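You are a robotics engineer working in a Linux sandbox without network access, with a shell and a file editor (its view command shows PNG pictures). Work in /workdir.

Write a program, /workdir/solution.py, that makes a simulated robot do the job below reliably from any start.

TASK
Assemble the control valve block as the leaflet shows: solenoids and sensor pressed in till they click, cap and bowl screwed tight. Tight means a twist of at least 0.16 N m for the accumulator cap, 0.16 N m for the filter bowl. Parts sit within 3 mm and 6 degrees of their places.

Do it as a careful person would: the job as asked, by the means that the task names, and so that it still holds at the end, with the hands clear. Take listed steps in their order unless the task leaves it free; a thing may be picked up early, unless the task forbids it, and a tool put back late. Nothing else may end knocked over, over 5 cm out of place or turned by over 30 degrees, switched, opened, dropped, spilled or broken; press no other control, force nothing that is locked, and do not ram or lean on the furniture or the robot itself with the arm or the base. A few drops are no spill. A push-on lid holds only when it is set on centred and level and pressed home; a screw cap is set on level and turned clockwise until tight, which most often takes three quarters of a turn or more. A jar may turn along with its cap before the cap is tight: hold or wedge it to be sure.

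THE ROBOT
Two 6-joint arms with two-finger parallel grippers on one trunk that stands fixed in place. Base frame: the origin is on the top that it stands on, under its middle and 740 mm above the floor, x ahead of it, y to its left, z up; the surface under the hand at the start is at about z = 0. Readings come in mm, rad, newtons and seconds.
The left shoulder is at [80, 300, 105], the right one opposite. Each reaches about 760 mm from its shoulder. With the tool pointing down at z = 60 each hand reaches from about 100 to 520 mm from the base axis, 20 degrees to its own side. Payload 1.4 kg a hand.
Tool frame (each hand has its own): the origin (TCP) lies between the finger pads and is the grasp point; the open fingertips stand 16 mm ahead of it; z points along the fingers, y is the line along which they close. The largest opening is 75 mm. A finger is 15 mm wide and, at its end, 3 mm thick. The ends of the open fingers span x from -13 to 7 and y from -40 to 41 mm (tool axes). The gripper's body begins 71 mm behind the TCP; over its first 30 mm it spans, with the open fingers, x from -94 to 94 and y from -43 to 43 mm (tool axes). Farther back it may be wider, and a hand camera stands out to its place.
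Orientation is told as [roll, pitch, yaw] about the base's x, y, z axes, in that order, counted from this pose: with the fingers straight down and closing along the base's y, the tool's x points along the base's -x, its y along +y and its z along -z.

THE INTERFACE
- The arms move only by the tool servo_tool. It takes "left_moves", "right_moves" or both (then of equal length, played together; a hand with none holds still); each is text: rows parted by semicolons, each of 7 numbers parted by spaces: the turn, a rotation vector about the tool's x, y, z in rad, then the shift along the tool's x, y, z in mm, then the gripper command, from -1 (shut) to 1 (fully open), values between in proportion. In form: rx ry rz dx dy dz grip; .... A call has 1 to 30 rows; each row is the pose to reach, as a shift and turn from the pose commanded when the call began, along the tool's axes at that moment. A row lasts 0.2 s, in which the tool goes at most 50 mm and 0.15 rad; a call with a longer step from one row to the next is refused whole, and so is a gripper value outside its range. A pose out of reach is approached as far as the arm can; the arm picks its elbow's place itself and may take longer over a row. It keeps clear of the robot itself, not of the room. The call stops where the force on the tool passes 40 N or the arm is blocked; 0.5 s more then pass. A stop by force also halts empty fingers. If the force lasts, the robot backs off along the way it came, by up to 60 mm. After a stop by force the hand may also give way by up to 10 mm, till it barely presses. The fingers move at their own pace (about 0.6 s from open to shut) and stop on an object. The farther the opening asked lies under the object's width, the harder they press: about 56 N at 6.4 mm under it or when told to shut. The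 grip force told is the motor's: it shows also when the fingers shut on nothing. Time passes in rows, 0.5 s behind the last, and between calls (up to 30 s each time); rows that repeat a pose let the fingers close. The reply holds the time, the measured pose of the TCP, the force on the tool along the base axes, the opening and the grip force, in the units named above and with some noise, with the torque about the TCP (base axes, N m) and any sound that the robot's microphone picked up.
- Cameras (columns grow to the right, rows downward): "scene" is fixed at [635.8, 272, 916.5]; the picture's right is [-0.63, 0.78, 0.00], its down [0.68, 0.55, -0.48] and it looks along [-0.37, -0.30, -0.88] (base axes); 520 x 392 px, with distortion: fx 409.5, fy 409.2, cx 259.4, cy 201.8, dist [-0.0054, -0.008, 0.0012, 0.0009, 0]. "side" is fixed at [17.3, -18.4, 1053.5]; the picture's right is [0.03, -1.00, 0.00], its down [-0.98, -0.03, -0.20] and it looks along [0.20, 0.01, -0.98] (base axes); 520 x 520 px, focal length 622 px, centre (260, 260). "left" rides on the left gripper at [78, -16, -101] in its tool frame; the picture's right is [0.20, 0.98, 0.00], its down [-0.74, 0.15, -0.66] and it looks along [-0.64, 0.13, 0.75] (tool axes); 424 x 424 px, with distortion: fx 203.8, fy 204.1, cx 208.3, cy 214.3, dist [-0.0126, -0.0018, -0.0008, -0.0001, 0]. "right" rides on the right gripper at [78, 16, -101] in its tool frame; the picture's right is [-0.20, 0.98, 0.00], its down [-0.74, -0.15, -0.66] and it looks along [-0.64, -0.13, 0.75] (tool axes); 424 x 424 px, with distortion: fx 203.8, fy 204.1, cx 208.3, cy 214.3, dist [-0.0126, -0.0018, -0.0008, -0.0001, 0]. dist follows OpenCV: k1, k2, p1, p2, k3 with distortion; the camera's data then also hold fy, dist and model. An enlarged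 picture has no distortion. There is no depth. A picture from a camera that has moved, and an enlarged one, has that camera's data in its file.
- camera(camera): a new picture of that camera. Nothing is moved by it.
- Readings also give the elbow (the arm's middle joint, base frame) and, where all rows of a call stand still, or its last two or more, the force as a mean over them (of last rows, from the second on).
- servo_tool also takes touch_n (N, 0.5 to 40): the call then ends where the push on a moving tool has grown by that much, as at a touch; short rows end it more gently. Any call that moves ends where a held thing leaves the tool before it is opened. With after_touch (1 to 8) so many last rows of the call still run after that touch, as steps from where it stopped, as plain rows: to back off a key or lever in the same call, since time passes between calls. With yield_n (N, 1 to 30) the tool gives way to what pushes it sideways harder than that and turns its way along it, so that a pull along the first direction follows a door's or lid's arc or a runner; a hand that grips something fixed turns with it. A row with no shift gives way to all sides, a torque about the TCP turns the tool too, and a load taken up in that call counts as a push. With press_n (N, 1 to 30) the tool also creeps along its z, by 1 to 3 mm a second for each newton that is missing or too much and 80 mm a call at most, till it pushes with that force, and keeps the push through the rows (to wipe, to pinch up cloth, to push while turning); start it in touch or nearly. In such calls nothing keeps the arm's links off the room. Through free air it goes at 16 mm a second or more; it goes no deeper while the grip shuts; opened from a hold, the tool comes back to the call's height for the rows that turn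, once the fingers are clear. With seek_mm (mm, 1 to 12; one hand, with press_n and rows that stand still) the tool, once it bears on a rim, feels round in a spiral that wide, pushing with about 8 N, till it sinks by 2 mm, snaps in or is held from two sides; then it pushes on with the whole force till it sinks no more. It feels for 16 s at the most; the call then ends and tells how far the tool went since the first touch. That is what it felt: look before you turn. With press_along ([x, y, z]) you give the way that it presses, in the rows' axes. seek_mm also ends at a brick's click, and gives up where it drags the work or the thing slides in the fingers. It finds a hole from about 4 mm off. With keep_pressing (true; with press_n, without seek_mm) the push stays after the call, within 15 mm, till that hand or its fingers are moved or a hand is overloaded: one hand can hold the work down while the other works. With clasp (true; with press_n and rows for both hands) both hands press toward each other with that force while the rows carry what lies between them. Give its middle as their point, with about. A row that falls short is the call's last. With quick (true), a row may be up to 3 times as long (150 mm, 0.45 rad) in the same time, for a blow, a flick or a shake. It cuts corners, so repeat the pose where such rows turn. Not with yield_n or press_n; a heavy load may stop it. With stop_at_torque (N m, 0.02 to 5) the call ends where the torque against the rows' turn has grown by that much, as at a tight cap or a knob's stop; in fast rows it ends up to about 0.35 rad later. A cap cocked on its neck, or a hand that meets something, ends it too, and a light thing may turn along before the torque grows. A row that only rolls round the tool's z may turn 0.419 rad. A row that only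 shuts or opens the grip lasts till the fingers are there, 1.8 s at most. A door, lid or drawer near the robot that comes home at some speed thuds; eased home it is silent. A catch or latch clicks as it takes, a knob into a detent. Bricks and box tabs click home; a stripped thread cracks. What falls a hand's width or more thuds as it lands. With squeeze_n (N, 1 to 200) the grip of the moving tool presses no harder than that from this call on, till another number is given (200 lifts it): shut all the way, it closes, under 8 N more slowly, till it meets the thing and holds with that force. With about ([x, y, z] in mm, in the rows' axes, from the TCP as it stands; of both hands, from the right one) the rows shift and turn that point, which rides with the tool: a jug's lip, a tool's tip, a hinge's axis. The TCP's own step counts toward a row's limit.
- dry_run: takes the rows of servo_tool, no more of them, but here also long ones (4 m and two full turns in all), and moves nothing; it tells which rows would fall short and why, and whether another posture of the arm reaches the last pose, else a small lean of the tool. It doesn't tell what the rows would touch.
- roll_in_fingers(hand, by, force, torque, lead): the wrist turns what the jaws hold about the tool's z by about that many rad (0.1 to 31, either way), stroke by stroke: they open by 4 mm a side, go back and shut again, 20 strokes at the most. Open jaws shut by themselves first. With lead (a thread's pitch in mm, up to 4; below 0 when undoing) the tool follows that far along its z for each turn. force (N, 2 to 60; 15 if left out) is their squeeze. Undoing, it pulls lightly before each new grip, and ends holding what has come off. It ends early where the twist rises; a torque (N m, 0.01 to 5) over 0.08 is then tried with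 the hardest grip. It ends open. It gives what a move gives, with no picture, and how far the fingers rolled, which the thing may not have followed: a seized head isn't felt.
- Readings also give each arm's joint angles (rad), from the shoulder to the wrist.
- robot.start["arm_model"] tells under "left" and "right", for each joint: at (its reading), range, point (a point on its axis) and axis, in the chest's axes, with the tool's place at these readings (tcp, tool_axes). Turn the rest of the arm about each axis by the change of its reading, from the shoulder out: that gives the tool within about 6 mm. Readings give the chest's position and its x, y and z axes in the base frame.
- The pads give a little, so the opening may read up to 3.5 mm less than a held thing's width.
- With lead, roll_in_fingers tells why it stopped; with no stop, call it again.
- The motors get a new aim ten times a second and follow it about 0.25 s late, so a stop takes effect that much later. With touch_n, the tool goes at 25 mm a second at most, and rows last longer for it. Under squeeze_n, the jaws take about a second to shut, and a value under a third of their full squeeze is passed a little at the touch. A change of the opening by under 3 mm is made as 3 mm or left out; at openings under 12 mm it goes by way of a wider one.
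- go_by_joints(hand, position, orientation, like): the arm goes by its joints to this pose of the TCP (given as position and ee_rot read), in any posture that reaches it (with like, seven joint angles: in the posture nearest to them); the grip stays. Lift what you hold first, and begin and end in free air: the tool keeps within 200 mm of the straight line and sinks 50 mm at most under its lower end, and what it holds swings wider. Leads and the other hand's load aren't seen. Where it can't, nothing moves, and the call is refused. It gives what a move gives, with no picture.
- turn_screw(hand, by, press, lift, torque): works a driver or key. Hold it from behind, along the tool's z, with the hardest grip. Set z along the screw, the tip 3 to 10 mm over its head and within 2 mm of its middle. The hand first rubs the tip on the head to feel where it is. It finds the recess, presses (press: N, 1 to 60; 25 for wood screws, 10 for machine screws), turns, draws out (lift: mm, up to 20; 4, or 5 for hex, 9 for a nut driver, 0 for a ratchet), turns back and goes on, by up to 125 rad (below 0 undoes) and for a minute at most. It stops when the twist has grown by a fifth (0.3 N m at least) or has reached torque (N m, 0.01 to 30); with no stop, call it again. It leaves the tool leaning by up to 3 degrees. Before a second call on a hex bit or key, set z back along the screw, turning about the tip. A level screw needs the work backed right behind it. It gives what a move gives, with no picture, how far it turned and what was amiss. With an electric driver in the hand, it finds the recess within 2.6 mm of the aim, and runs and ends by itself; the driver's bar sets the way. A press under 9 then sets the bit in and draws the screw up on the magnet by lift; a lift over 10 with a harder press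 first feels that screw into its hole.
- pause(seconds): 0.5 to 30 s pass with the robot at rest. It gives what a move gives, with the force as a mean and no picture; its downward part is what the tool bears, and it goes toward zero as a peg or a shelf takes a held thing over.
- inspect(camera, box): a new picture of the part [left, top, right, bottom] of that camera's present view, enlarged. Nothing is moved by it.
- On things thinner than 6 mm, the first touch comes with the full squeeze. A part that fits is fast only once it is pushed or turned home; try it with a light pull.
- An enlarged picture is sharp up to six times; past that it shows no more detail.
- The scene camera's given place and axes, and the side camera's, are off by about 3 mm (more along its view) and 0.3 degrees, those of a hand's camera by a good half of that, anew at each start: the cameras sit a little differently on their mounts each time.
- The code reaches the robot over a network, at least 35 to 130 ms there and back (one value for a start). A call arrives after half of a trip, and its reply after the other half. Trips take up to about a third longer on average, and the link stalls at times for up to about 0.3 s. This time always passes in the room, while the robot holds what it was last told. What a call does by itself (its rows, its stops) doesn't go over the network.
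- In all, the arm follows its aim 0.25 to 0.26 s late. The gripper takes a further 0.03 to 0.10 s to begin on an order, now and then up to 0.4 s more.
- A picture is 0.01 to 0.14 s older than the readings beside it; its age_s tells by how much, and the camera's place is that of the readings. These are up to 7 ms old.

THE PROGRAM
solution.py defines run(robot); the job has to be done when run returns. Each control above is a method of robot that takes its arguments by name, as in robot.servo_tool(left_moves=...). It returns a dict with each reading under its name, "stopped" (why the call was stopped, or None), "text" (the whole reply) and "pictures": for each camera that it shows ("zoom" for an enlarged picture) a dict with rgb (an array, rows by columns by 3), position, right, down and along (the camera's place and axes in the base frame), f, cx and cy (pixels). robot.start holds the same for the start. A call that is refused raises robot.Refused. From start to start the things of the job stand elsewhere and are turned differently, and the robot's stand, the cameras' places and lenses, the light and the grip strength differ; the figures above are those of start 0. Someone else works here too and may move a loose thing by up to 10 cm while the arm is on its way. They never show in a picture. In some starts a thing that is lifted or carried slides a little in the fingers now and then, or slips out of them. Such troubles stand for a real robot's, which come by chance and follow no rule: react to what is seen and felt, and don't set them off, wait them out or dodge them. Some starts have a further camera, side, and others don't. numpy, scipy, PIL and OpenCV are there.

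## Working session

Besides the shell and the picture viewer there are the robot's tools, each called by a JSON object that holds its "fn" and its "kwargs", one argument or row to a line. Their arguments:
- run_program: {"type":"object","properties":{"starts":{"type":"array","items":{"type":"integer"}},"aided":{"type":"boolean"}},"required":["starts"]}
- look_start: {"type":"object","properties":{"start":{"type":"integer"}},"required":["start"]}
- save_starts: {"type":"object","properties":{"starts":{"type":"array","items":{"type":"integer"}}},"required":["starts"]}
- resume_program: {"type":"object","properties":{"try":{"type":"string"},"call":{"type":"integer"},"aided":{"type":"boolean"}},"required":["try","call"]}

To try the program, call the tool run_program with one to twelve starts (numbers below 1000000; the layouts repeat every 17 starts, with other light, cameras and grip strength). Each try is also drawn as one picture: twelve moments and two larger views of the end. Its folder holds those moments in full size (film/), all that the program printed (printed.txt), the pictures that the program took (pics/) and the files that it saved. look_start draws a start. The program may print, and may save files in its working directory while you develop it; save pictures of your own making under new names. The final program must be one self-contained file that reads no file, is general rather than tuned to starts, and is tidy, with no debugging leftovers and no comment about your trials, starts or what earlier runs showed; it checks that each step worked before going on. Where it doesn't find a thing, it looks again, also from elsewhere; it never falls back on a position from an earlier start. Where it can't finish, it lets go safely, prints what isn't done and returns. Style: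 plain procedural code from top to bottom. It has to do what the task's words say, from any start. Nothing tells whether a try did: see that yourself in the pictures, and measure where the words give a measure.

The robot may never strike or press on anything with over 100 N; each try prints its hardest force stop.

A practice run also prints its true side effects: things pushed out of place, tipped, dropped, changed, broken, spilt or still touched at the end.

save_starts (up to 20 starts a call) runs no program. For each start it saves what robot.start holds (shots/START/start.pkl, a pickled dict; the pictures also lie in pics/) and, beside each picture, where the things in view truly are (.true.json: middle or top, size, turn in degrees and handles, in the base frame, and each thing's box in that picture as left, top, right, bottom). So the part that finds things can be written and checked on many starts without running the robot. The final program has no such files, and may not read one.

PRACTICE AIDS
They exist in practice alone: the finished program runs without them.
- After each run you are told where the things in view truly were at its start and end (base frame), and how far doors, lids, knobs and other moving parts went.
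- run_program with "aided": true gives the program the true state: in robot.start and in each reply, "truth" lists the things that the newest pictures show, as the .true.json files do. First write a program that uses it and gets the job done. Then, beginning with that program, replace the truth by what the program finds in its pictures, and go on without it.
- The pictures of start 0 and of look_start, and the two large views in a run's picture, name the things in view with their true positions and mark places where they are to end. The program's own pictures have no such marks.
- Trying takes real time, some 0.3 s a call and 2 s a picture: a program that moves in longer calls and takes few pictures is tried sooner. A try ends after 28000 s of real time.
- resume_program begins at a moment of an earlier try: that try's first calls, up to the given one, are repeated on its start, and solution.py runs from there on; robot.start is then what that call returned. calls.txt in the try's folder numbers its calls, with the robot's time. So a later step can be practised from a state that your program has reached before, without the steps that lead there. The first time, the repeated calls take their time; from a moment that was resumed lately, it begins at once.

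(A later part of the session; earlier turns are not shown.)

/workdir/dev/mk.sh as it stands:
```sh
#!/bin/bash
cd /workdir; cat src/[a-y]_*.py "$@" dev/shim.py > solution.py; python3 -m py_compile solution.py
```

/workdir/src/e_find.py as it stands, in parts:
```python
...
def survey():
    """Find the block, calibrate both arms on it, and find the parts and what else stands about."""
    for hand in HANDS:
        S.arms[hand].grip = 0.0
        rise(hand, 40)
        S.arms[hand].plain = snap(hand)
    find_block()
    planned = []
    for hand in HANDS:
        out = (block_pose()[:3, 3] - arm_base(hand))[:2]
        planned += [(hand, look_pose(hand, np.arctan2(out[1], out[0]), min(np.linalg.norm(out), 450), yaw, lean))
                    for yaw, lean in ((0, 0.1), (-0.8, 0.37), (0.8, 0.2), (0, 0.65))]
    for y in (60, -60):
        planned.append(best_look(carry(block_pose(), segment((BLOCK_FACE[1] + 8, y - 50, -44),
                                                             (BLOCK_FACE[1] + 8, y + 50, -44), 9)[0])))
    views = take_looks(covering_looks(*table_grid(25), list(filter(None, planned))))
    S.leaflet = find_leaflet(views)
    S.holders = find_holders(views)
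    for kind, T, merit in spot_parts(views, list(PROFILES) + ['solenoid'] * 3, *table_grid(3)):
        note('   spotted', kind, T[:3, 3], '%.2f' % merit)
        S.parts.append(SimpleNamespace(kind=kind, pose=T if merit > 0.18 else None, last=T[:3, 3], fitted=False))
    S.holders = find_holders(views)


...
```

```bash
cd /workdir; sed -i 's/pose=T if merit > 0.18 else None/pose=T if merit > 0.14 else None/' src/e_find.py; cd dev; (timeout 570 python3 t19.py 0 9 0.2 0.1 5 > /tmp/a.txt 2>&1 &  timeout 570 python3 t19.py 9 17 0.2 0.1 5 > /tmp/b.txt 2>&1; wait); cut -c1-330 /tmp/a.txt /tmp/b.txt
```

```text
0 left 0 rows 2018 5s 
1 left 0 rows 2046 5s 
2 left 0 rows 2788 9s drop cap [393.43 225.31] | cap shift 1 | cap shift 0 | drop green [183.37 183.45] | green shift 1 | green shift 0
3 left 0 rows 2417 7s drop red [205.91 220.74] | red shift 1 | red shift 0
4 left 0 rows 2055 5s 
5 left 0 rows 2323 8s drop solenoid [189.81 145.38] | solenoid shift 0
6 left 0 rows 2713 9s drop solenoid [ 378.96 -109.84] | solenoid shift 1 | solenoid shift 0
7 left 0 rows 1961 6s 
8 left 0 rows 2470 8s drop sensor [ 421.55 -196.16] | sensor shift 1 | sensor shift 0
9 left 0 rows 1967 5s 
10 left 0 rows 2496 9s drop sensor [ 399.41 -310.81] | sensor shift 1 | sensor shift 0
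11 left 0 rows 2702 8s drop blue [189.5  158.39] | blue shift 1 | blue shift 0 | drop solenoid [329.39  78.69] | solenoid shift 0
12 left 0 rows 2133 5s 
13 left 0 rows 2410 8s drop sensor [ 281.23 -204.33] | sensor shift 1 | sensor shift 0
14 left 0 rows 1963 6s 
15 left 0 rows 3066 11s drop piston [413.01 221.95] | piston shift 1 | piston shift 0 | drop bowl [462.54  30.93] | bowl shift 0 | drop solenoid [ 265.48 -128.81] | solenoid shift 0
16 left 0 rows 1994 4s 
```

```bash
cd /workdir; rm -rf dev/bak42; cp -r src dev/bak42; sh dev/mk.sh; (cd dev; nohup sh -c 'for s in 11 12 13; do python3 t19.py 0 17 1.0 0 $s; done' > /tmp/moves.txt 2>&1 &)
```

```text
(no output)
```

{"fn": "run_program", "kwargs": {
  "starts": [108,125,114,131,111,110,127,112,104,105,106,107]
}}

```text
start 108: the program ran to its end; ended at 1289 s after 878 calls; force stops 0; side effects: none; picture: runs/042_start108/film.png
truly, at the start (base frame, mm): green valve spool middle [373.0, -29.0, 28.0], turned 106.0 degrees; red valve spool middle [210.0, 225.0, 32.0], turned -90.0 degrees; blue valve spool middle [154.0, 59.0, 28.0], turned 123.0 degrees; yellow valve spool middle [210.0, 185.0, 32.0], turned -90.0 degrees; accumulator piston middle [382.0, -189.0, 17.0], turned -16.0 degrees; filter cartridge middle [356.0, 70.0, 23.0], turned 48.0 degrees; shift solenoid middle [213.0, -439.0, 27.0], turned 33.0 degrees; shift solenoid middle [372.0, -107.0, 27.0], turned 106.0 degrees; shift solenoid middle [70.0, -131.0, 27.0], turned 172.0 degrees; shift solenoid middle [223.0, -310.0, 27.0], turned -68.0 degrees; accumulator cap middle [92.0, 79.0, 14.0], turned -29.0 degrees; filter bowl middle [350.0, 185.0, 26.0], turned -160.0 degrees; pressure sensor middle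 [127.0, -250.0, 22.0], turned 3.0 degrees; leaflet middle [563.0, -163.0, 133.0], turned -105.0 degrees; small seal box middle [585.0, -520.0, 24.0], turned -92.0 degrees; small seal bin middle [603.0, -520.0, 38.0], turned -91.0 degrees
truly, at the end (base frame, mm): green valve spool middle [228.0, -19.0, 44.0], turned 89.0 degrees; red valve spool middle [228.0, -73.0, 44.0], turned -127.0 degrees; blue valve spool middle [228.0, -127.0, 44.0], turned 94.0 degrees; yellow valve spool middle [228.0, -181.0, 44.0], turned -130.0 degrees; accumulator piston middle [290.0, -25.0, 61.0], turned 16.0 degrees; filter cartridge middle [290.0, -108.0, 79.0], turned 52.0 degrees; shift solenoid middle [228.0, -181.0, 77.0], turned 147.0 degrees; shift solenoid middle [228.0, -19.0, 77.0], turned 138.0 degrees; shift solenoid middle [228.0, -73.0, 77.0], turned -158.0 degrees; shift solenoid middle [228.0, -127.0, 77.0], turned 22.0 degrees; accumulator cap middle [290.0, -25.0, 70.0], turned -121.0 degrees; filter bowl middle [290.0, -108.0, 82.0], turned 160.0 degrees; pressure sensor middle [290.0, -182.0, 66.0], turned -31.0 degrees; small seal box middle [585.0, -520.0, 24.0], turned -92.0 degrees; small seal bin middle [603.0, -520.0, 38.0], turned -91.0 degrees; small plug box middle [585.0, -650.0, 24.0], turned -90.0 degrees
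All parts are fitted.

start 125: the program ran to its end; ended at 1364 s after 906 calls; force stops 0; side effects: none; picture: runs/042_start125/film.png
truly, at the start (base frame, mm): green valve spool middle [373.0, -29.0, 28.0], turned 106.0 degrees; red valve spool middle [210.0, 225.0, 32.0], turned -90.0 degrees; blue valve spool middle [154.0, 59.0, 28.0], turned 123.0 degrees; yellow valve spool middle [210.0, 185.0, 32.0], turned -90.0 degrees; accumulator piston middle [382.0, -189.0, 17.0], turned -16.0 degrees; filter cartridge middle [356.0, 70.0, 23.0], turned 48.0 degrees; shift solenoid middle [213.0, -439.0, 27.0], turned 33.0 degrees; shift solenoid middle [372.0, -107.0, 27.0], turned 106.0 degrees; shift solenoid middle [70.0, -131.0, 27.0], turned 172.0 degrees; shift solenoid middle [223.0, -310.0, 27.0], turned -68.0 degrees; accumulator cap middle [92.0, 79.0, 14.0], turned -29.0 degrees; filter bowl middle [350.0, 185.0, 26.0], turned -160.0 degrees; pressure sensor middle [127.0, -250.0, 22.0], turned 3.0 degrees; leaflet middle [563.0, -163.0, 133.0], turned -105.0 degrees; small seal box middle [585.0, -520.0, 24.0], turned -92.0 degrees; small seal bin middle [603.0, -520.0, 38.0], turned -91.0 degrees
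truly, at the end (base frame, mm): green valve spool middle [228.0, -19.0, 44.0], turned 90.0 degrees; red valve spool middle [228.0, -73.0, 44.0], turned -124.0 degrees; blue valve spool middle [228.0, -127.0, 44.0], turned 96.0 degrees; yellow valve spool middle [228.0, -181.0, 44.0], turned -127.0 degrees; accumulator piston middle [290.0, -25.0, 61.0], turned 14.0 degrees; filter cartridge middle [290.0, -108.0, 79.0], turned 54.0 degrees; shift solenoid middle [228.0, -181.0, 77.0], turned 143.0 degrees; shift solenoid middle [228.0, -19.0, 77.0], turned 138.0 degrees; shift solenoid middle [228.0, -73.0, 77.0], turned -158.0 degrees; shift solenoid middle [228.0, -127.0, 77.0], turned 21.0 degrees; accumulator cap middle [290.0, -25.0, 70.0], turned -107.0 degrees; filter bowl middle [290.0, -108.0, 82.0], turned 161.0 degrees; pressure sensor middle [290.0, -182.0, 66.0], turned -74.0 degrees; small seal box middle [585.0, -520.0, 24.0], turned -92.0 degrees; small seal bin middle [603.0, -520.0, 38.0], turned -91.0 degrees; small plug box middle [585.0, -650.0, 24.0], turned -90.0 degrees
All parts are fitted.

start 114: the program ran to its end; ended at 1355 s after 883 calls; force stops 0; side effects: none; picture: runs/042_start114/film.png
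truly, at the start (base frame, mm): green valve spool middle [415.0, -155.0, 28.0], turned -47.0 degrees; red valve spool middle [260.0, 175.0, 32.0], turned -90.0 degrees; blue valve spool middle [339.0, 106.0, 28.0], turned -38.0 degrees; yellow valve spool middle [260.0, 135.0, 32.0], turned -90.0 degrees; accumulator piston middle [111.0, 185.0, 17.0], turned 35.0 degrees; filter cartridge middle [459.0, 206.0, 23.0], turned 4.0 degrees; shift solenoid middle [125.0, -168.0, 27.0], turned 163.0 degrees; shift solenoid middle [481.0, -398.0, 27.0], turned -70.0 degrees; shift solenoid middle [169.0, -434.0, 27.0], turned 96.0 degrees; shift solenoid middle [453.0, -234.0, 27.0], turned 59.0 degrees; accumulator cap middle [144.0, 69.0, 14.0], turned 139.0 degrees; filter bowl middle [447.0, 125.0, 26.0], turned 25.0 degrees; pressure sensor middle [251.0, -370.0, 22.0], turned 98.0 degrees; leaflet middle [633.0, -130.0, 133.0], turned -82.0 degrees; small seal box middle [635.0, -570.0, 24.0], turned -92.0 degrees; small seal bin middle [653.0, -570.0, 38.0], turned -91.0 degrees
truly, at the end (base frame, mm): green valve spool middle [278.0, -69.0, 44.0], turned -23.0 degrees; red valve spool middle [278.0, -123.0, 44.0], turned -125.0 degrees; blue valve spool middle [278.0, -177.0, 44.0], turned -64.0 degrees; yellow valve spool middle [278.0, -231.0, 44.0], turned -137.0 degrees; accumulator piston middle [340.0, -75.0, 61.0], turned 17.0 degrees; filter cartridge middle [340.0, -158.0, 79.0], turned -43.0 degrees; shift solenoid middle [278.0, -69.0, 77.0], turned 161.0 degrees; shift solenoid middle [278.0, -231.0, 77.0], turned 12.0 degrees; shift solenoid middle [278.0, -177.0, 77.0], turned -120.0 degrees; shift solenoid middle [278.0, -123.0, 77.0],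 turned 90.0 degrees; accumulator cap middle [340.0, -75.0, 70.0], turned 100.0 degrees; filter bowl middle [340.0, -158.0, 82.0], turned 4.0 degrees; pressure sensor middle [340.0, -232.0, 66.0], turned 167.0 degrees; small seal box middle [635.0, -570.0, 24.0], turned -92.0 degrees; small seal bin middle [653.0, -570.0, 38.0], turned -91.0 degrees
All parts are fitted.

start 131: the program ran to its end; ended at 1435 s after 944 calls; force stops 0; side effects: none; picture: runs/042_start131/film.png
truly, at the start (base frame, mm): green valve spool middle [415.0, -155.0, 28.0], turned -47.0 degrees; red valve spool middle [260.0, 175.0, 32.0], turned -90.0 degrees; blue valve spool middle [339.0, 106.0, 28.0], turned -38.0 degrees; yellow valve spool middle [260.0, 135.0, 32.0], turned -90.0 degrees; accumulator piston middle [111.0, 185.0, 17.0], turned 35.0 degrees; filter cartridge middle [459.0, 206.0, 23.0], turned 4.0 degrees; shift solenoid middle [125.0, -168.0, 27.0], turned 163.0 degrees; shift solenoid middle [481.0, -398.0, 27.0], turned -70.0 degrees; shift solenoid middle [169.0, -434.0, 27.0], turned 96.0 degrees; shift solenoid middle [453.0, -234.0, 27.0], turned 59.0 degrees; accumulator cap middle [144.0, 69.0, 14.0], turned 139.0 degrees; filter bowl middle [447.0, 125.0, 26.0], turned 25.0 degrees; pressure sensor middle [251.0, -370.0, 22.0], turned 98.0 degrees; leaflet middle [633.0, -130.0, 133.0], turned -82.0 degrees; small seal box middle [635.0, -570.0, 24.0], turned -92.0 degrees; small seal bin middle [653.0, -570.0, 38.0], turned -91.0 degrees
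truly, at the end (base frame, mm): green valve spool middle [278.0, -69.0, 44.0], turned -22.0 degrees; red valve spool middle [278.0, -123.0, 44.0], turned -126.0 degrees; blue valve spool middle [278.0, -177.0, 44.0], turned -64.0 degrees; yellow valve spool middle [278.0, -231.0, 44.0], turned -140.0 degrees; accumulator piston middle [340.0, -75.0, 61.0], turned 16.0 degrees; filter cartridge middle [340.0, -158.0, 79.0], turned -43.0 degrees; shift solenoid middle [278.0, -69.0, 77.0], turned -54.0 degrees; shift solenoid middle [278.0, -231.0, 77.0], turned 13.0 degrees; shift solenoid middle [278.0, -177.0, 77.0], turned -120.0 degrees; shift solenoid middle [278.0, -123.0, 77.0], turned 89.0 degrees; accumulator cap middle [340.0, -75.0, 70.0], turned 100.0 degrees; filter bowl middle [340.0, -158.0, 82.0], turned 3.0 degrees; pressure sensor middle [340.0, -232.0, 66.0], turned 168.0 degrees; small seal box middle [635.0, -570.0, 24.0], turned -92.0 degrees; small seal bin middle [653.0, -570.0, 38.0], turned -91.0 degrees
Trouble: the solenoid slipped out of the fingers
All parts are fitted.

start 111: the program ran to its end; ended at 1389 s after 980 calls; force stops 0; side effects: none; picture: runs/042_start111/film.png
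truly, at the start (base frame, mm): green valve spool middle [140.0, 223.0, 28.0], turned 79.0 degrees; red valve spool middle [260.0, 375.0, 32.0], turned -90.0 degrees; blue valve spool middle [225.0, 84.0, 28.0], turned -107.0 degrees; yellow valve spool middle [260.0, 335.0, 32.0], turned -90.0 degrees; accumulator piston middle [448.0, 189.0, 17.0], turned -99.0 degrees; filter cartridge middle [456.0, 287.0, 23.0], turned -133.0 degrees; shift solenoid middle [160.0, -253.0, 27.0], turned -26.0 degrees; shift solenoid middle [137.0, -40.0, 27.0], turned 101.0 degrees; shift solenoid middle [188.0, 20.0, 27.0], turned 94.0 degrees; shift solenoid middle [334.0, -196.0, 27.0], turned -64.0 degrees; accumulator cap middle [356.0, 262.0, 14.0], turned 24.0 degrees; filter bowl middle [470.0, 97.0, 26.0], turned -157.0 degrees; pressure sensor middle [378.0, -319.0, 22.0], turned -16.0 degrees; small seal box middle [635.0, -370.0, 24.0], turned -92.0 degrees; small seal bin middle [653.0, -370.0, 38.0], turned -91.0 degrees; small plug box middle [635.0, -500.0, 24.0], turned -90.0 degrees
truly, at the end (base frame, mm): green valve spool middle [278.0, 131.0, 44.0], turned 169.0 degrees; red valve spool middle [278.0, 77.0, 44.0], turned -146.0 degrees; blue valve spool middle [278.0, 23.0, 44.0], turned -156.0 degrees; yellow valve spool middle [278.0, -31.0, 44.0], turned -167.0 degrees; accumulator piston middle [340.0, 125.0, 61.0], turned 60.0 degrees; filter cartridge middle [340.0, 42.0, 79.0], turned -175.0 degrees; shift solenoid middle [278.0, -31.0, 77.0], turned -43.0 degrees; shift solenoid middle [278.0, 77.0, 77.0], turned 116.0 degrees; shift solenoid middle [278.0, 131.0, 77.0], turned -153.0 degrees; shift solenoid middle [278.0, 23.0, 77.0], turned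 -27.0 degrees; accumulator cap middle [340.0, 125.0, 70.0], turned -1.0 degrees; filter bowl middle [340.0, 42.0, 82.0], turned -148.0 degrees; pressure sensor middle [340.0, -32.0, 66.0], turned 13.0 degrees; small plug box middle [635.0, -500.0, 24.0], turned -90.0 degrees; small seal box middle [635.0, -370.0, 24.0], turned -92.0 degrees; small plug bin middle [653.0, -500.0, 38.0], turned -89.0 degrees
Trouble: the piston slipped out of the fingers
Trouble: the solenoid slipped out of the fingers
All parts are fitted.

start 110: the program ran to its end; ended at 1242 s after 871 calls; force stops 0; side effects: none; picture: runs/042_start110/film.png
truly, at the start (base frame, mm): green valve spool middle [405.0, 198.0, 28.0], turned -21.0 degrees; red valve spool middle [260.0, 275.0, 32.0], turned -90.0 degrees; blue valve spool middle [382.0, 235.0, 28.0], turned 150.0 degrees; yellow valve spool middle [260.0, 235.0, 32.0], turned -90.0 degrees; accumulator piston middle [197.0, 77.0, 17.0], turned -82.0 degrees; filter cartridge middle [423.0, 76.0, 23.0], turned 134.0 degrees; shift solenoid middle [159.0, -49.0, 27.0], turned -168.0 degrees; shift solenoid middle [319.0, -322.0, 27.0], turned -95.0 degrees; shift solenoid middle [228.0, -267.0, 27.0], turned -24.0 degrees; shift solenoid middle [308.0, -260.0, 27.0], turned -173.0 degrees; accumulator cap middle [139.0, 137.0, 14.0], turned -140.0 degrees; filter bowl middle [533.0, 325.0, 26.0], turned -63.0 degrees; pressure sensor middle [384.0, -57.0, 22.0], turned -33.0 degrees; small seal box middle [635.0, -470.0, 24.0], turned -92.0 degrees; small seal bin middle [653.0, -470.0, 38.0], turned -91.0 degrees; leaflet middle [594.0, 0.0, 133.0], turned -82.0 degrees
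truly, at the end (base frame, mm): green valve spool middle [278.0, 31.0, 44.0], turned -31.0 degrees; red valve spool middle [278.0, -23.0, 44.0], turned -142.0 degrees; blue valve spool middle [278.0, -77.0, 44.0], turned 102.0 degrees; yellow valve spool middle [278.0, -131.0, 44.0], turned -136.0 degrees; accumulator piston middle [340.0, 25.0, 61.0], turned -103.0 degrees; filter cartridge middle [340.0, -58.0, 79.0], turned 114.0 degrees; shift solenoid middle [278.0, 31.0, 77.0], turned -159.0 degrees; shift solenoid middle [278.0, -131.0, 77.0], turned -20.0 degrees; shift solenoid middle [278.0, -77.0, 77.0], turned 62.0 degrees; shift solenoid middle [278.0, -23.0, 77.0], turned -114.0 degrees; accumulator cap middle [340.0, 25.0, 70.0], turned -171.0 degrees; filter bowl middle [340.0, -58.0, 82.0], turned -118.0 degrees; pressure sensor middle [340.0, -132.0, 66.0], turned -65.0 degrees; small seal box middle [635.0, -470.0, 24.0], turned -92.0 degrees; small plug box middle [635.0, -600.0, 24.0], turned -90.0 degrees; small seal bin middle [653.0, -470.0, 38.0], turned -91.0 degrees
Trouble: the solenoid slipped out of the fingers
All parts are fitted.

start 127: the program ran to its end; ended at 1161 s after 842 calls; force stops 0; side effects: none; picture: runs/042_start127/film.png
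truly, at the start (base frame, mm): green valve spool middle [405.0, 198.0, 28.0], turned -21.0 degrees; red valve spool middle [260.0, 275.0, 32.0], turned -90.0 degrees; blue valve spool middle [382.0, 235.0, 28.0], turned 150.0 degrees; yellow valve spool middle [260.0, 235.0, 32.0], turned -90.0 degrees; accumulator piston middle [197.0, 77.0, 17.0], turned -82.0 degrees; filter cartridge middle [423.0, 76.0, 23.0], turned 134.0 degrees; shift solenoid middle [159.0, -49.0, 27.0], turned -168.0 degrees; shift solenoid middle [319.0, -322.0, 27.0], turned -95.0 degrees; shift solenoid middle [228.0, -267.0, 27.0], turned -24.0 degrees; shift solenoid middle [308.0, -260.0, 27.0], turned -173.0 degrees; accumulator cap middle [139.0, 137.0, 14.0], turned -140.0 degrees; filter bowl middle [533.0, 325.0, 26.0], turned -63.0 degrees; pressure sensor middle [384.0, -57.0, 22.0], turned -33.0 degrees; small seal box middle [635.0, -470.0, 24.0], turned -92.0 degrees; small seal bin middle [653.0, -470.0, 38.0], turned -91.0 degrees; leaflet middle [594.0, 0.0, 133.0], turned -82.0 degrees
truly, at the end (base frame, mm): green valve spool middle [278.0, 31.0, 44.0], turned -31.0 degrees; red valve spool middle [278.0, -23.0, 44.0], turned -139.0 degrees; blue valve spool middle [278.0, -77.0, 44.0], turned 102.0 degrees; yellow valve spool middle [278.0, -131.0, 44.0], turned -140.0 degrees; accumulator piston middle [340.0, 25.0, 61.0], turned -103.0 degrees; filter cartridge middle [340.0, -58.0, 79.0], turned 113.0 degrees; shift solenoid middle [278.0, 31.0, 77.0], turned -146.0 degrees; shift solenoid middle [278.0, -131.0, 77.0], turned -20.0 degrees; shift solenoid middle [278.0, -77.0, 77.0], turned 61.0 degrees; shift solenoid middle [278.0, -23.0, 77.0], turned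 -105.0 degrees; accumulator cap middle [340.0, 25.0, 70.0], turned -171.0 degrees; filter bowl middle [340.0, -58.0, 82.0], turned -118.0 degrees; pressure sensor middle [340.0, -132.0, 66.0], turned -66.0 degrees; small seal box middle [635.0, -470.0, 24.0], turned -92.0 degrees; small plug box middle [635.0, -600.0, 24.0], turned -90.0 degrees; small seal bin middle [653.0, -470.0, 38.0], turned -91.0 degrees
All parts are fitted.

start 112: the program ran to its end; ended at 1187 s after 844 calls; force stops 0; side effects: none; picture: runs/042_start112/film.png
truly, at the start (base frame, mm): green valve spool middle [232.0, 125.0, 28.0], turned 71.0 degrees; red valve spool middle [260.0, 175.0, 32.0], turned -90.0 degrees; blue valve spool middle [420.0, -9.0, 28.0], turned 155.0 degrees; yellow valve spool middle [260.0, 135.0, 32.0], turned -90.0 degrees; accumulator piston middle [175.0, -98.0, 17.0], turned 144.0 degrees; filter cartridge middle [87.0, 26.0, 23.0], turned -35.0 degrees; shift solenoid middle [161.0, -205.0, 27.0], turned 106.0 degrees; shift solenoid middle [91.0, -455.0, 27.0], turned 106.0 degrees; shift solenoid middle [322.0, -325.0, 27.0], turned -52.0 degrees; shift solenoid middle [376.0, -519.0, 27.0], turned 36.0 degrees; accumulator cap middle [73.0, -95.0, 14.0], turned 4.0 degrees; filter bowl middle [358.0, 110.0, 26.0], turned -156.0 degrees; pressure sensor middle [232.0, -388.0, 22.0], turned -117.0 degrees; leaflet middle [602.0, -66.0, 133.0], turned -78.0 degrees; small seal box middle [635.0, -570.0, 24.0], turned -92.0 degrees; small seal bin middle [653.0, -570.0, 38.0], turned -91.0 degrees
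truly, at the end (base frame, mm): green valve spool middle [278.0, -69.0, 44.0], turned 97.0 degrees; red valve spool middle [278.0, -123.0, 44.0], turned -120.0 degrees; blue valve spool middle [278.0, -177.0, 44.0], turned 163.0 degrees; yellow valve spool middle [278.0, -231.0, 44.0], turned -139.0 degrees; accumulator piston middle [340.0, -75.0, 61.0], turned 122.0 degrees; filter cartridge middle [340.0, -158.0, 79.0], turned 33.0 degrees; shift solenoid middle [278.0, -69.0, 77.0], turned 117.0 degrees; shift solenoid middle [278.0, -177.0, 77.0], turned -89.0 degrees; shift solenoid middle [278.0, -123.0, 77.0], turned -43.0 degrees; shift solenoid middle [278.0, -231.0, 77.0], turned 138.0 degrees; accumulator cap middle [340.0, -75.0, 70.0], turned -18.0 degrees; filter bowl middle [340.0, -158.0, 82.0], turned 177.0 degrees; pressure sensor middle [340.0, -232.0, 66.0], turned -51.0 degrees; small seal box middle [635.0, -570.0, 24.0], turned -92.0 degrees; small seal bin middle [653.0, -570.0, 38.0], turned -91.0 degrees
All parts are fitted.

start 104: the program ran to its end; ended at 1116 s after 829 calls; force stops 0; side effects: none; picture: runs/042_start104/film.png
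truly, at the start (base frame, mm): green valve spool middle [445.0, 89.0, 28.0], turned -59.0 degrees; red valve spool middle [260.0, 375.0, 32.0], turned -90.0 degrees; blue valve spool middle [336.0, 274.0, 28.0], turned -1.0 degrees; yellow valve spool middle [260.0, 335.0, 32.0], turned -90.0 degrees; accumulator piston middle [178.0, 152.0, 17.0], turned -48.0 degrees; filter cartridge middle [526.0, 359.0, 23.0], turned 41.0 degrees; shift solenoid middle [335.0, -129.0, 27.0], turned -61.0 degrees; shift solenoid middle [432.0, -57.0, 27.0], turned -170.0 degrees; shift solenoid middle [103.0, -43.0, 27.0], turned 63.0 degrees; shift solenoid middle [91.0, -147.0, 27.0], turned 106.0 degrees; accumulator cap middle [442.0, 38.0, 14.0], turned -95.0 degrees; filter bowl middle [335.0, 453.0, 26.0], turned 145.0 degrees; pressure sensor middle [179.0, 41.0, 22.0], turned 3.0 degrees; small seal box middle [635.0, -370.0, 24.0], turned -92.0 degrees; small seal bin middle [653.0, -370.0, 38.0], turned -91.0 degrees; leaflet middle [594.0, -27.0, 133.0], turned -87.0 degrees
truly, at the end (base frame, mm): green valve spool middle [278.0, 131.0, 44.0], turned -66.0 degrees; red valve spool middle [278.0, 77.0, 44.0], turned -148.0 degrees; yellow valve spool middle [278.0, -31.0, 44.0], turned -156.0 degrees; accumulator piston middle [340.0, 125.0, 61.0], turned -54.0 degrees; filter cartridge middle [340.0, 42.0, 79.0], turned -8.0 degrees; shift solenoid middle [278.0, 23.0, 77.0], turned -37.0 degrees; shift solenoid middle [278.0, 131.0, 77.0], turned -141.0 degrees; shift solenoid middle [278.0, 77.0, 77.0], turned 43.0 degrees; shift solenoid middle [278.0, -31.0, 77.0], turned 127.0 degrees; accumulator cap middle [340.0, 125.0, 70.0], turned -41.0 degrees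; filter bowl middle [340.0, 42.0, 82.0], turned 73.0 degrees; pressure sensor middle [340.0, -32.0, 66.0], turned 11.0 degrees; small plug box middle [635.0, -500.0, 24.0], turned -90.0 degrees; small seal box middle [635.0, -370.0, 24.0], turned -92.0 degrees; small plug bin middle [653.0, -500.0, 38.0], turned -89.0 degrees
All parts are fitted.

start 105: the program ran to its end; ended at 1153 s after 823 calls; force stops 0; side effects: none; picture: runs/042_start105/film.png
truly, at the start (base frame, mm): green valve spool middle [143.0, 198.0, 28.0], turned -107.0 degrees; red valve spool middle [260.0, 475.0, 32.0], turned -90.0 degrees; blue valve spool middle [324.0, 368.0, 28.0], turned 77.0 degrees; yellow valve spool middle [260.0, 435.0, 32.0], turned -90.0 degrees; accumulator piston middle [387.0, 553.0, 17.0], turned 36.0 degrees; filter cartridge middle [186.0, 184.0, 23.0], turned -162.0 degrees; shift solenoid middle [208.0, -140.0, 27.0], turned -77.0 degrees; shift solenoid middle [400.0, 181.0, 27.0], turned 122.0 degrees; shift solenoid middle [305.0, -65.0, 27.0], turned -124.0 degrees; shift solenoid middle [221.0, -50.0, 27.0], turned 155.0 degrees; accumulator cap middle [465.0, 152.0, 14.0], turned 60.0 degrees; filter bowl middle [559.0, 492.0, 26.0], turned -144.0 degrees; pressure sensor middle [446.0, -119.0, 22.0], turned -78.0 degrees; small seal box middle [635.0, -270.0, 24.0], turned -92.0 degrees; small plug box middle [635.0, -400.0, 24.0], turned -90.0 degrees; small seal bin middle [653.0, -270.0, 38.0], turned -91.0 degrees
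truly, at the end (base frame, mm): green valve spool middle [278.0, 231.0, 44.0], turned -119.0 degrees; blue valve spool middle [278.0, 123.0, 44.0], turned 9.0 degrees; yellow valve spool middle [278.0, 69.0, 44.0], turned -169.0 degrees; accumulator piston middle [340.0, 225.0, 61.0], turned -16.0 degrees; filter cartridge middle [340.0, 142.0, 79.0], turned 177.0 degrees; shift solenoid middle [278.0, 69.0, 77.0], turned -78.0 degrees; shift solenoid middle [278.0, 231.0, 77.0], turned 106.0 degrees; shift solenoid middle [278.0, 123.0, 77.0], turned -132.0 degrees; shift solenoid middle [278.0, 177.0, 77.0], turned 156.0 degrees; accumulator cap middle [340.0, 225.0, 70.0], turned 65.0 degrees; filter bowl middle [340.0, 142.0, 82.0], turned 165.0 degrees; pressure sensor middle [340.0, 68.0, 66.0], turned -34.0 degrees; small plug box middle [635.0, -400.0, 24.0], turned -90.0 degrees; small plug bin middle [653.0, -400.0, 38.0], turned -89.0 degrees
All parts are fitted.

start 106: the program ran to its end; ended at 1116 s after 829 calls; force stops 0; side effects: none; picture: runs/042_start106/film.png
truly, at the start (base frame, mm): green valve spool middle [170.0, 249.0, 28.0], turned 70.0 degrees; red valve spool middle [260.0, 275.0, 32.0], turned -90.0 degrees; blue valve spool middle [155.0, -32.0, 28.0], turned 36.0 degrees; yellow valve spool middle [260.0, 235.0, 32.0], turned -90.0 degrees; accumulator piston middle [442.0, 199.0, 17.0], turned 94.0 degrees; filter cartridge middle [247.0, 341.0, 23.0], turned -48.0 degrees; shift solenoid middle [222.0, -175.0, 27.0], turned -9.0 degrees; shift solenoid middle [481.0, -278.0, 27.0], turned -169.0 degrees; shift solenoid middle [408.0, -387.0, 27.0], turned -29.0 degrees; shift solenoid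 middle [450.0, -94.0, 27.0], turned -9.0 degrees; accumulator cap middle [185.0, 23.0, 14.0], turned -153.0 degrees; filter bowl middle [449.0, 321.0, 26.0], turned 167.0 degrees; pressure sensor middle [242.0, -353.0, 22.0], turned -98.0 degrees; small seal box middle [635.0, -470.0, 24.0], turned -92.0 degrees; small seal bin middle [653.0, -470.0, 38.0], turned -91.0 degrees; leaflet middle [609.0, 28.0, 133.0], turned -88.0 degrees
truly, at the end (base frame, mm): green valve spool middle [278.0, 31.0, 44.0], turned -34.0 degrees; red valve spool middle [278.0, -23.0, 44.0], turned -146.0 degrees; blue valve spool middle [278.0, -77.0, 44.0], turned 52.0 degrees; yellow valve spool middle [278.0, -131.0, 44.0], turned -147.0 degrees; accumulator piston middle [340.0, 25.0, 61.0], turned 64.0 degrees; shift solenoid middle [278.0, 31.0, 77.0], turned 53.0 degrees; shift solenoid middle [278.0, -77.0, 77.0], turned -118.0 degrees; shift solenoid middle [278.0, -131.0, 77.0], turned 57.0 degrees; shift solenoid middle [278.0, -23.0, 77.0], turned 7.0 degrees; accumulator cap middle [340.0, 25.0, 70.0], turned -172.0 degrees; filter bowl middle [340.0, -58.0, 82.0], turned 112.0 degrees; pressure sensor middle [340.0, -132.0, 66.0], turned -17.0 degrees; small seal box middle [635.0, -470.0, 24.0], turned -92.0 degrees; small plug box middle [635.0, -600.0, 24.0], turned -90.0 degrees; small seal bin middle [653.0, -470.0, 38.0], turned -91.0 degrees
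All parts are fitted.

start 107: the program ran to its end; ended at 1096 s after 819 calls; force stops 0; side effects: none; picture: runs/042_start107/film.png
truly, at the start (base frame, mm): green valve spool middle [463.0, 122.0, 28.0], turned 116.0 degrees; red valve spool middle [260.0, 375.0, 32.0], turned -90.0 degrees; blue valve spool middle [411.0, 189.0, 28.0], turned -116.0 degrees; yellow valve spool middle [260.0, 335.0, 32.0], turned -90.0 degrees; accumulator piston middle [360.0, 487.0, 17.0], turned -111.0 degrees; filter cartridge middle [463.0, 344.0, 23.0], turned -76.0 degrees; shift solenoid middle [253.0, -192.0, 27.0], turned -65.0 degrees; shift solenoid middle [212.0, 91.0, 27.0], turned -57.0 degrees; shift solenoid middle [314.0, -189.0, 27.0], turned 168.0 degrees; shift solenoid middle [474.0, -15.0, 27.0], turned 69.0 degrees; accumulator cap middle [183.0, 180.0, 14.0], turned 30.0 degrees; filter bowl middle [300.0, 213.0, 26.0], turned 103.0 degrees; pressure sensor middle [399.0, 6.0, 22.0], turned 135.0 degrees; small seal box middle [635.0, -370.0, 24.0], turned -92.0 degrees; small seal bin middle [653.0, -370.0, 38.0], turned -91.0 degrees; leaflet middle [634.0, 71.0, 133.0], turned -94.0 degrees
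truly, at the end (base frame, mm): green valve spool middle [278.0, 131.0, 44.0], turned 110.0 degrees; red valve spool middle [278.0, 77.0, 44.0], turned -129.0 degrees; blue valve spool middle [278.0, 23.0, 44.0], turned -151.0 degrees; yellow valve spool middle [278.0, -31.0, 44.0], turned -173.0 degrees; accumulator piston middle [340.0, 125.0, 61.0], turned -176.0 degrees; filter cartridge middle [340.0, 42.0, 79.0], turned -126.0 degrees; shift solenoid middle [278.0, -31.0, 77.0], turned -26.0 degrees; shift solenoid middle [278.0, 131.0, 77.0], turned -93.0 degrees; shift solenoid middle [278.0, 23.0, 77.0], turned -143.0 degrees; shift solenoid middle [278.0, 77.0, 77.0], turned 61.0 degrees; accumulator cap middle [340.0, 125.0, 70.0], turned 9.0 degrees; filter bowl middle [340.0, 42.0, 82.0], turned 141.0 degrees; pressure sensor middle [340.0, -32.0, 66.0], turned 82.0 degrees; small plug box middle [635.0, -500.0, 24.0], turned -90.0 degrees; small seal box middle [635.0, -370.0, 24.0], turned -92.0 degrees; small plug bin middle [653.0, -500.0, 38.0], turned -89.0 degrees
All parts are fitted.
```

```bash
cd /workdir; for n in 108 125 114 131 111 110 127 112 104 105 106 107; do f=runs/042_start$n/notes.txt; echo "$n settle $(grep -c settle $f) FEEL $(grep -c FEEL $f) STALL $(grep -c STALL $f) search $(grep -c ' search ' $f) dry $(grep -c ' dry ' $f) fine $(grep -c 'ask [a-z]* 6 ' $f) maxpush $(grep ' push ' $f | sed 's/.*\] \[//; s/\].*//' | awk '{if ($3>m) m=$3} END {print m}') snaps $(grep -c 'heard: snap' $f) other: $(grep -o "heard: [a-z ,]*" $f | grep -v snap | sort | uniq -c | tr '\n' ' ') shifts: $(grep ===== $f | grep array | awk '{print $3}' | tr '\n' ' ')"; done; grep -v "left 0" /tmp/moves.txt | cut -c1-400; wc -l /tmp/moves.txt
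```

```text
108 settle 113 FEEL 1 STALL 1 search 0 dry 4 fine 0 maxpush 18.5 snaps 5 other:  shifts: 
125 settle 126 FEEL 0 STALL 0 search 0 dry 7 fine 0 maxpush 21.5 snaps 5 other:  shifts: sensor 
114 settle 135 FEEL 0 STALL 0 search 0 dry 10 fine 0 maxpush 20. snaps 5 other:  shifts: 
131 settle 136 FEEL 0 STALL 0 search 1 dry 11 fine 0 maxpush 17.3 snaps 5 other:  shifts: solenoid 
111 settle 120 FEEL 0 STALL 0 search 2 dry 3 fine 0 maxpush 16.8 snaps 5 other:       1 heard: thud  shifts: piston solenoid 
110 settle 111 FEEL 1 STALL 0 search 1 dry 0 fine 0 maxpush 16.3 snaps 5 other:  shifts: 
127 settle 114 FEEL 0 STALL 0 search 0 dry 0 fine 0 maxpush 16.1 snaps 5 other:  shifts: 
112 settle 109 FEEL 1 STALL 0 search 0 dry 3 fine 0 maxpush 19.9 snaps 5 other:  shifts: 
104 settle 98 FEEL 0 STALL 0 search 0 dry 0 fine 0 maxpush 14.6 snaps 5 other:  shifts: 
105 settle 94 FEEL 0 STALL 0 search 0 dry 0 fine 0 maxpush 17.3 snaps 5 other:  shifts: 
106 settle 100 FEEL 0 STALL 0 search 0 dry 0 fine 0 maxpush 17. snaps 5 other:  shifts: 
107 settle 92 FEEL 0 STALL 0 search 0 dry 0 fine 0 maxpush 19.6 snaps 5 other:  shifts: 
3 left 1 rows 2178 1113s Trouble: the green cannot be reached | FAILED green at [ 57.   183.94  28.  ]
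13 left 1 rows 1939 18s Trouble: the blue cannot be reached | FAILED blue at [108.63 268.15  28.  ]
14 left 1 rows 2045 227s Trouble: the solenoid cannot be reached | FAILED solenoid at [ 113.6  -234.59   26.5 ]
7 left 1 rows 1921 14s Trouble: the solenoid cannot be reached | FAILED solenoid at [ 127.35 -298.53   26.5 ]
1 left 1 rows 2075 12s Trouble: the sensor cannot be reached | FAILED sensor at [ 111.24 -296.3    22.  ]
51 /tmp/moves.txt
```

View /workdir/runs/042_start111/film.png

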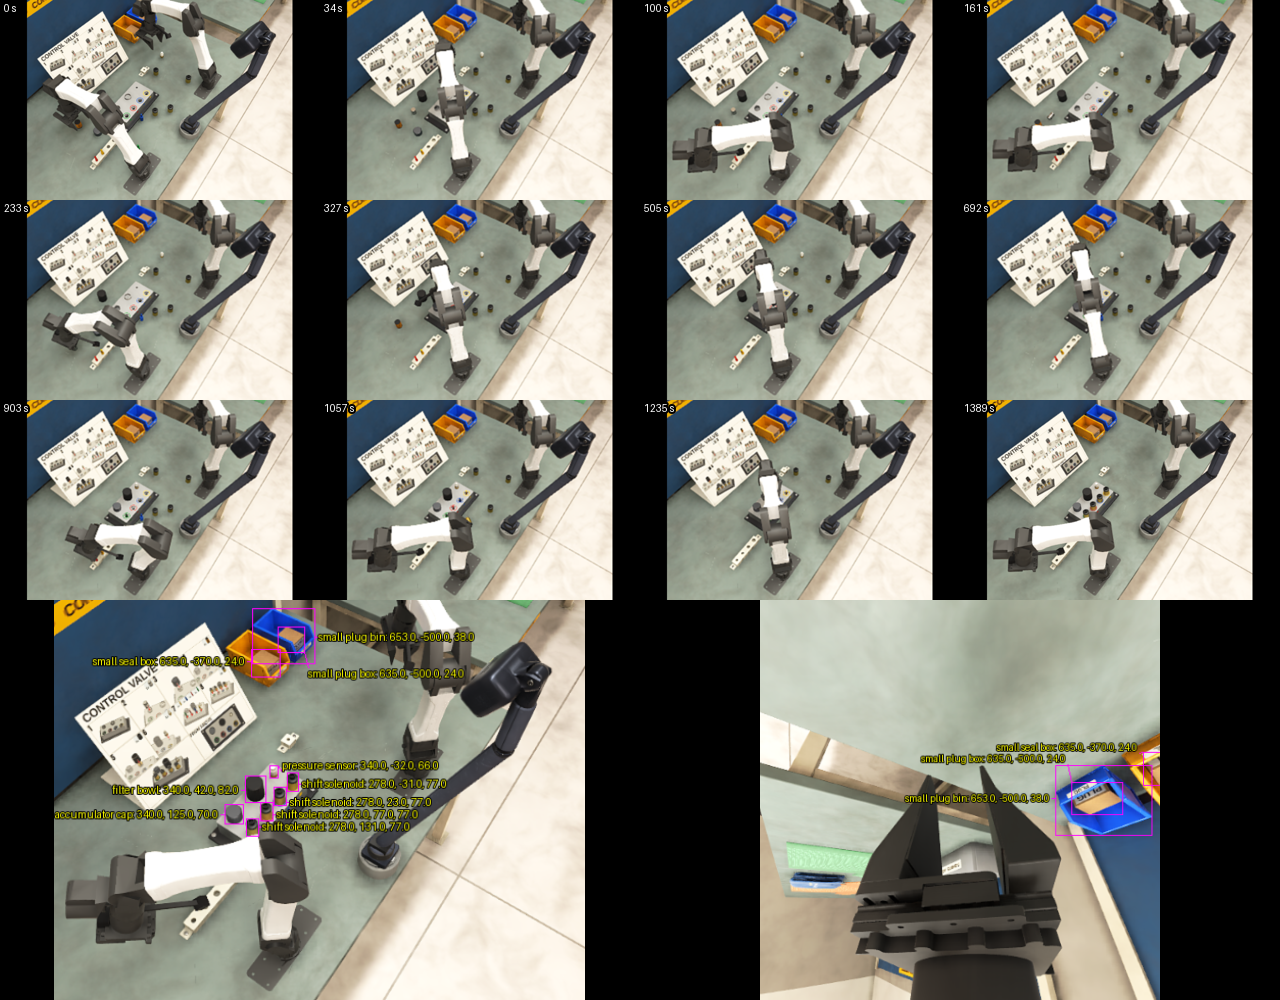

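```bash
cd /workdir; cat dev/final.py; python3 dev/final.py /tmp/final.py; wc /tmp/final.py; awk 'length > 120' /tmp/final.py | cut -c1-160; grep -n "note(\|checkpoint\|open(\|pickle\|truth\|_tb\|start 0\|trial" /tmp/final.py; grep -n "#" /tmp/final.py | cut -c1-170
```

```text
"""writes the tidy file to the given path and lints it"""
import re,glob,sys,ast,collections
text=''.join(open(f).read() for f in sorted(glob.glob('/workdir/src/[a-y]_*.py')))
lines=[l for l in text.split('\n') if not re.match(r'\s*(note\(|if .*: note\(|checkpoint\(\))',l)]
text='\n'.join(lines); open(sys.argv[1],'w').write(text)
tree=ast.parse(text)
for i,l in enumerate(lines):
    if len(l)>120: print('long',i+1,len(l),l.strip()[:70])
    if l!=l.rstrip(): print('trailing',i+1)
loads=collections.Counter(n.id for n in ast.walk(tree) if isinstance(n,ast.Name) and isinstance(n.ctx,ast.Load))
top=set()
for n in tree.body:
    if isinstance(n,(ast.FunctionDef,ast.ClassDef)): top.add(n.name)
    elif isinstance(n,(ast.Import,ast.ImportFrom)): top|={a.asname or a.name for a in n.names}
    elif isinstance(n,ast.Assign): top|={m.id for t in n.targets for m in ast.walk(t) if isinstance(m,ast.Name)}
print('unused top:',sorted(t for t in top if not loads[t]))
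import builtins
for f in tree.body:
    if isinstance(f,ast.FunctionDef):
        st={n.id for n in ast.walk(f) if isinstance(n,ast.Name) and isinstance(n.ctx,ast.Store)}|{a.arg for n in ast.walk(f) if isinstance(n,ast.arguments) for a in n.args+([n.vararg] if n.vararg else [])}|{n.name for n in ast.walk(f) if isinstance(n,(ast.FunctionDef,ast.ExceptHandler)) and n is not f and n.name}
        ld={n.id for n in ast.walk(f) if isinstance(n,ast.Name) and isinstance(n.ctx,ast.Load)}
        if st-ld-{'_'}: print('unused local',f.name,st-ld-{'_'})
        if ld-st-top-set(dir(builtins)): print('undefined',f.name,ld-st-top-set(dir(builtins)))
        if st&top: print('shadows',f.name,st&top)
attrs_s={n.attr for n in ast.walk(tree) if isinstance(n,ast.Attribute) and isinstance(n.ctx,ast.Store)}|{k.arg for n in ast.walk(tree) if isinstance(n,ast.Call) and getattr(n.func,'id','')=='SimpleNamespace' for k in n.keywords}
attrs_l={n.attr for n in ast.walk(tree) if isinstance(n,ast.Attribute) and isinstance(n.ctx,ast.Load)}
print('unused attrs',attrs_s-attrs_l, len(lines),'lines')
unused top: ['run']
unused local search_rings {'merit'}
unused local sight_block {'eye', 'T'}
undefined attempt {'tries'}
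unused attrs {None} 2061 lines
 2060 13092 96165 /tmp/final.py
21:# ---------------------------------------------------------------- the things
29:# Every part is a turned shape: (radius, height, colour of the face that starts there), from foot to top.
52:LYING_SLOPE = {'sensor': -0.1}              # the others lie level
53:REVERSIBLE = ('piston', 'cartridge')        # the same at both ends
55:# The block's own frame lies on its top face; x points from the row of bores to the row of necks.
63:RACK_DEPTH = 15.0                           # so much of a spool is hidden where it stands in the rack
64:LEAFLET = (420.0, 193.0, 265.0)             # its width, and the depth and height of its sloping face
68:S = SimpleNamespace()       # all that is known about this start; filled by run()
75:# ---------------------------------------------------------------- geometry
166:# ---------------------------------------------------------------- the arms
170:ARM_BASE = np.array([60.0, 300.0, 105.0])       # of the left arm; the right one is its mirror image
175:TIP = np.array([1.0, 0.0, 15.0])                # between the fingertips, in the tool frame
210:# The estimate holds the block's x, y and yaw, then for each arm: six joint offsets, the shift and
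211:# turn of its foot, and the shift and turn of its camera's mount.
300:# ---------------------------------------------------------------- pictures
302:# A finger's corners in the tool frame; y counts outward from its pad.
460:# ---------------------------------------------------------------- the block
544:# ---------------------------------------------------------------- the parts' looks
715:# Lightness, red against green and blue against yellow, as logarithms of the ratio to the table: means and spreads.
890:# ---------------------------------------------------------------- moving
893:OVERRUN = 70.0          # how far the hand goes on after it has lost what it held
1046:# ---------------------------------------------------------------- keeping clear
1180:# ---------------------------------------------------------------- choosing a grasp
1182:# For each kind: how far from its foot the fingertips take it when it stands and when it lies, and its width there.
1186:WIDE, NARROW = 14.0, 7.0        # how much wider than a part the fingers come down over it
1407:# ---------------------------------------------------------------- looking round
1531:# ---------------------------------------------------------------- making sure of a part
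1669:# ---------------------------------------------------------------- taking a part
1767:# ---------------------------------------------------------------- putting it in
1898:# ---------------------------------------------------------------- screwing
1901:TIGHT = 0.45        # N m; well over what is asked, since the joints' friction shows in the reading
1956:# ---------------------------------------------------------------- the job
1961:LIGHT, FIRM, HARD = 10.0, 23.0, 31.0        # N
```

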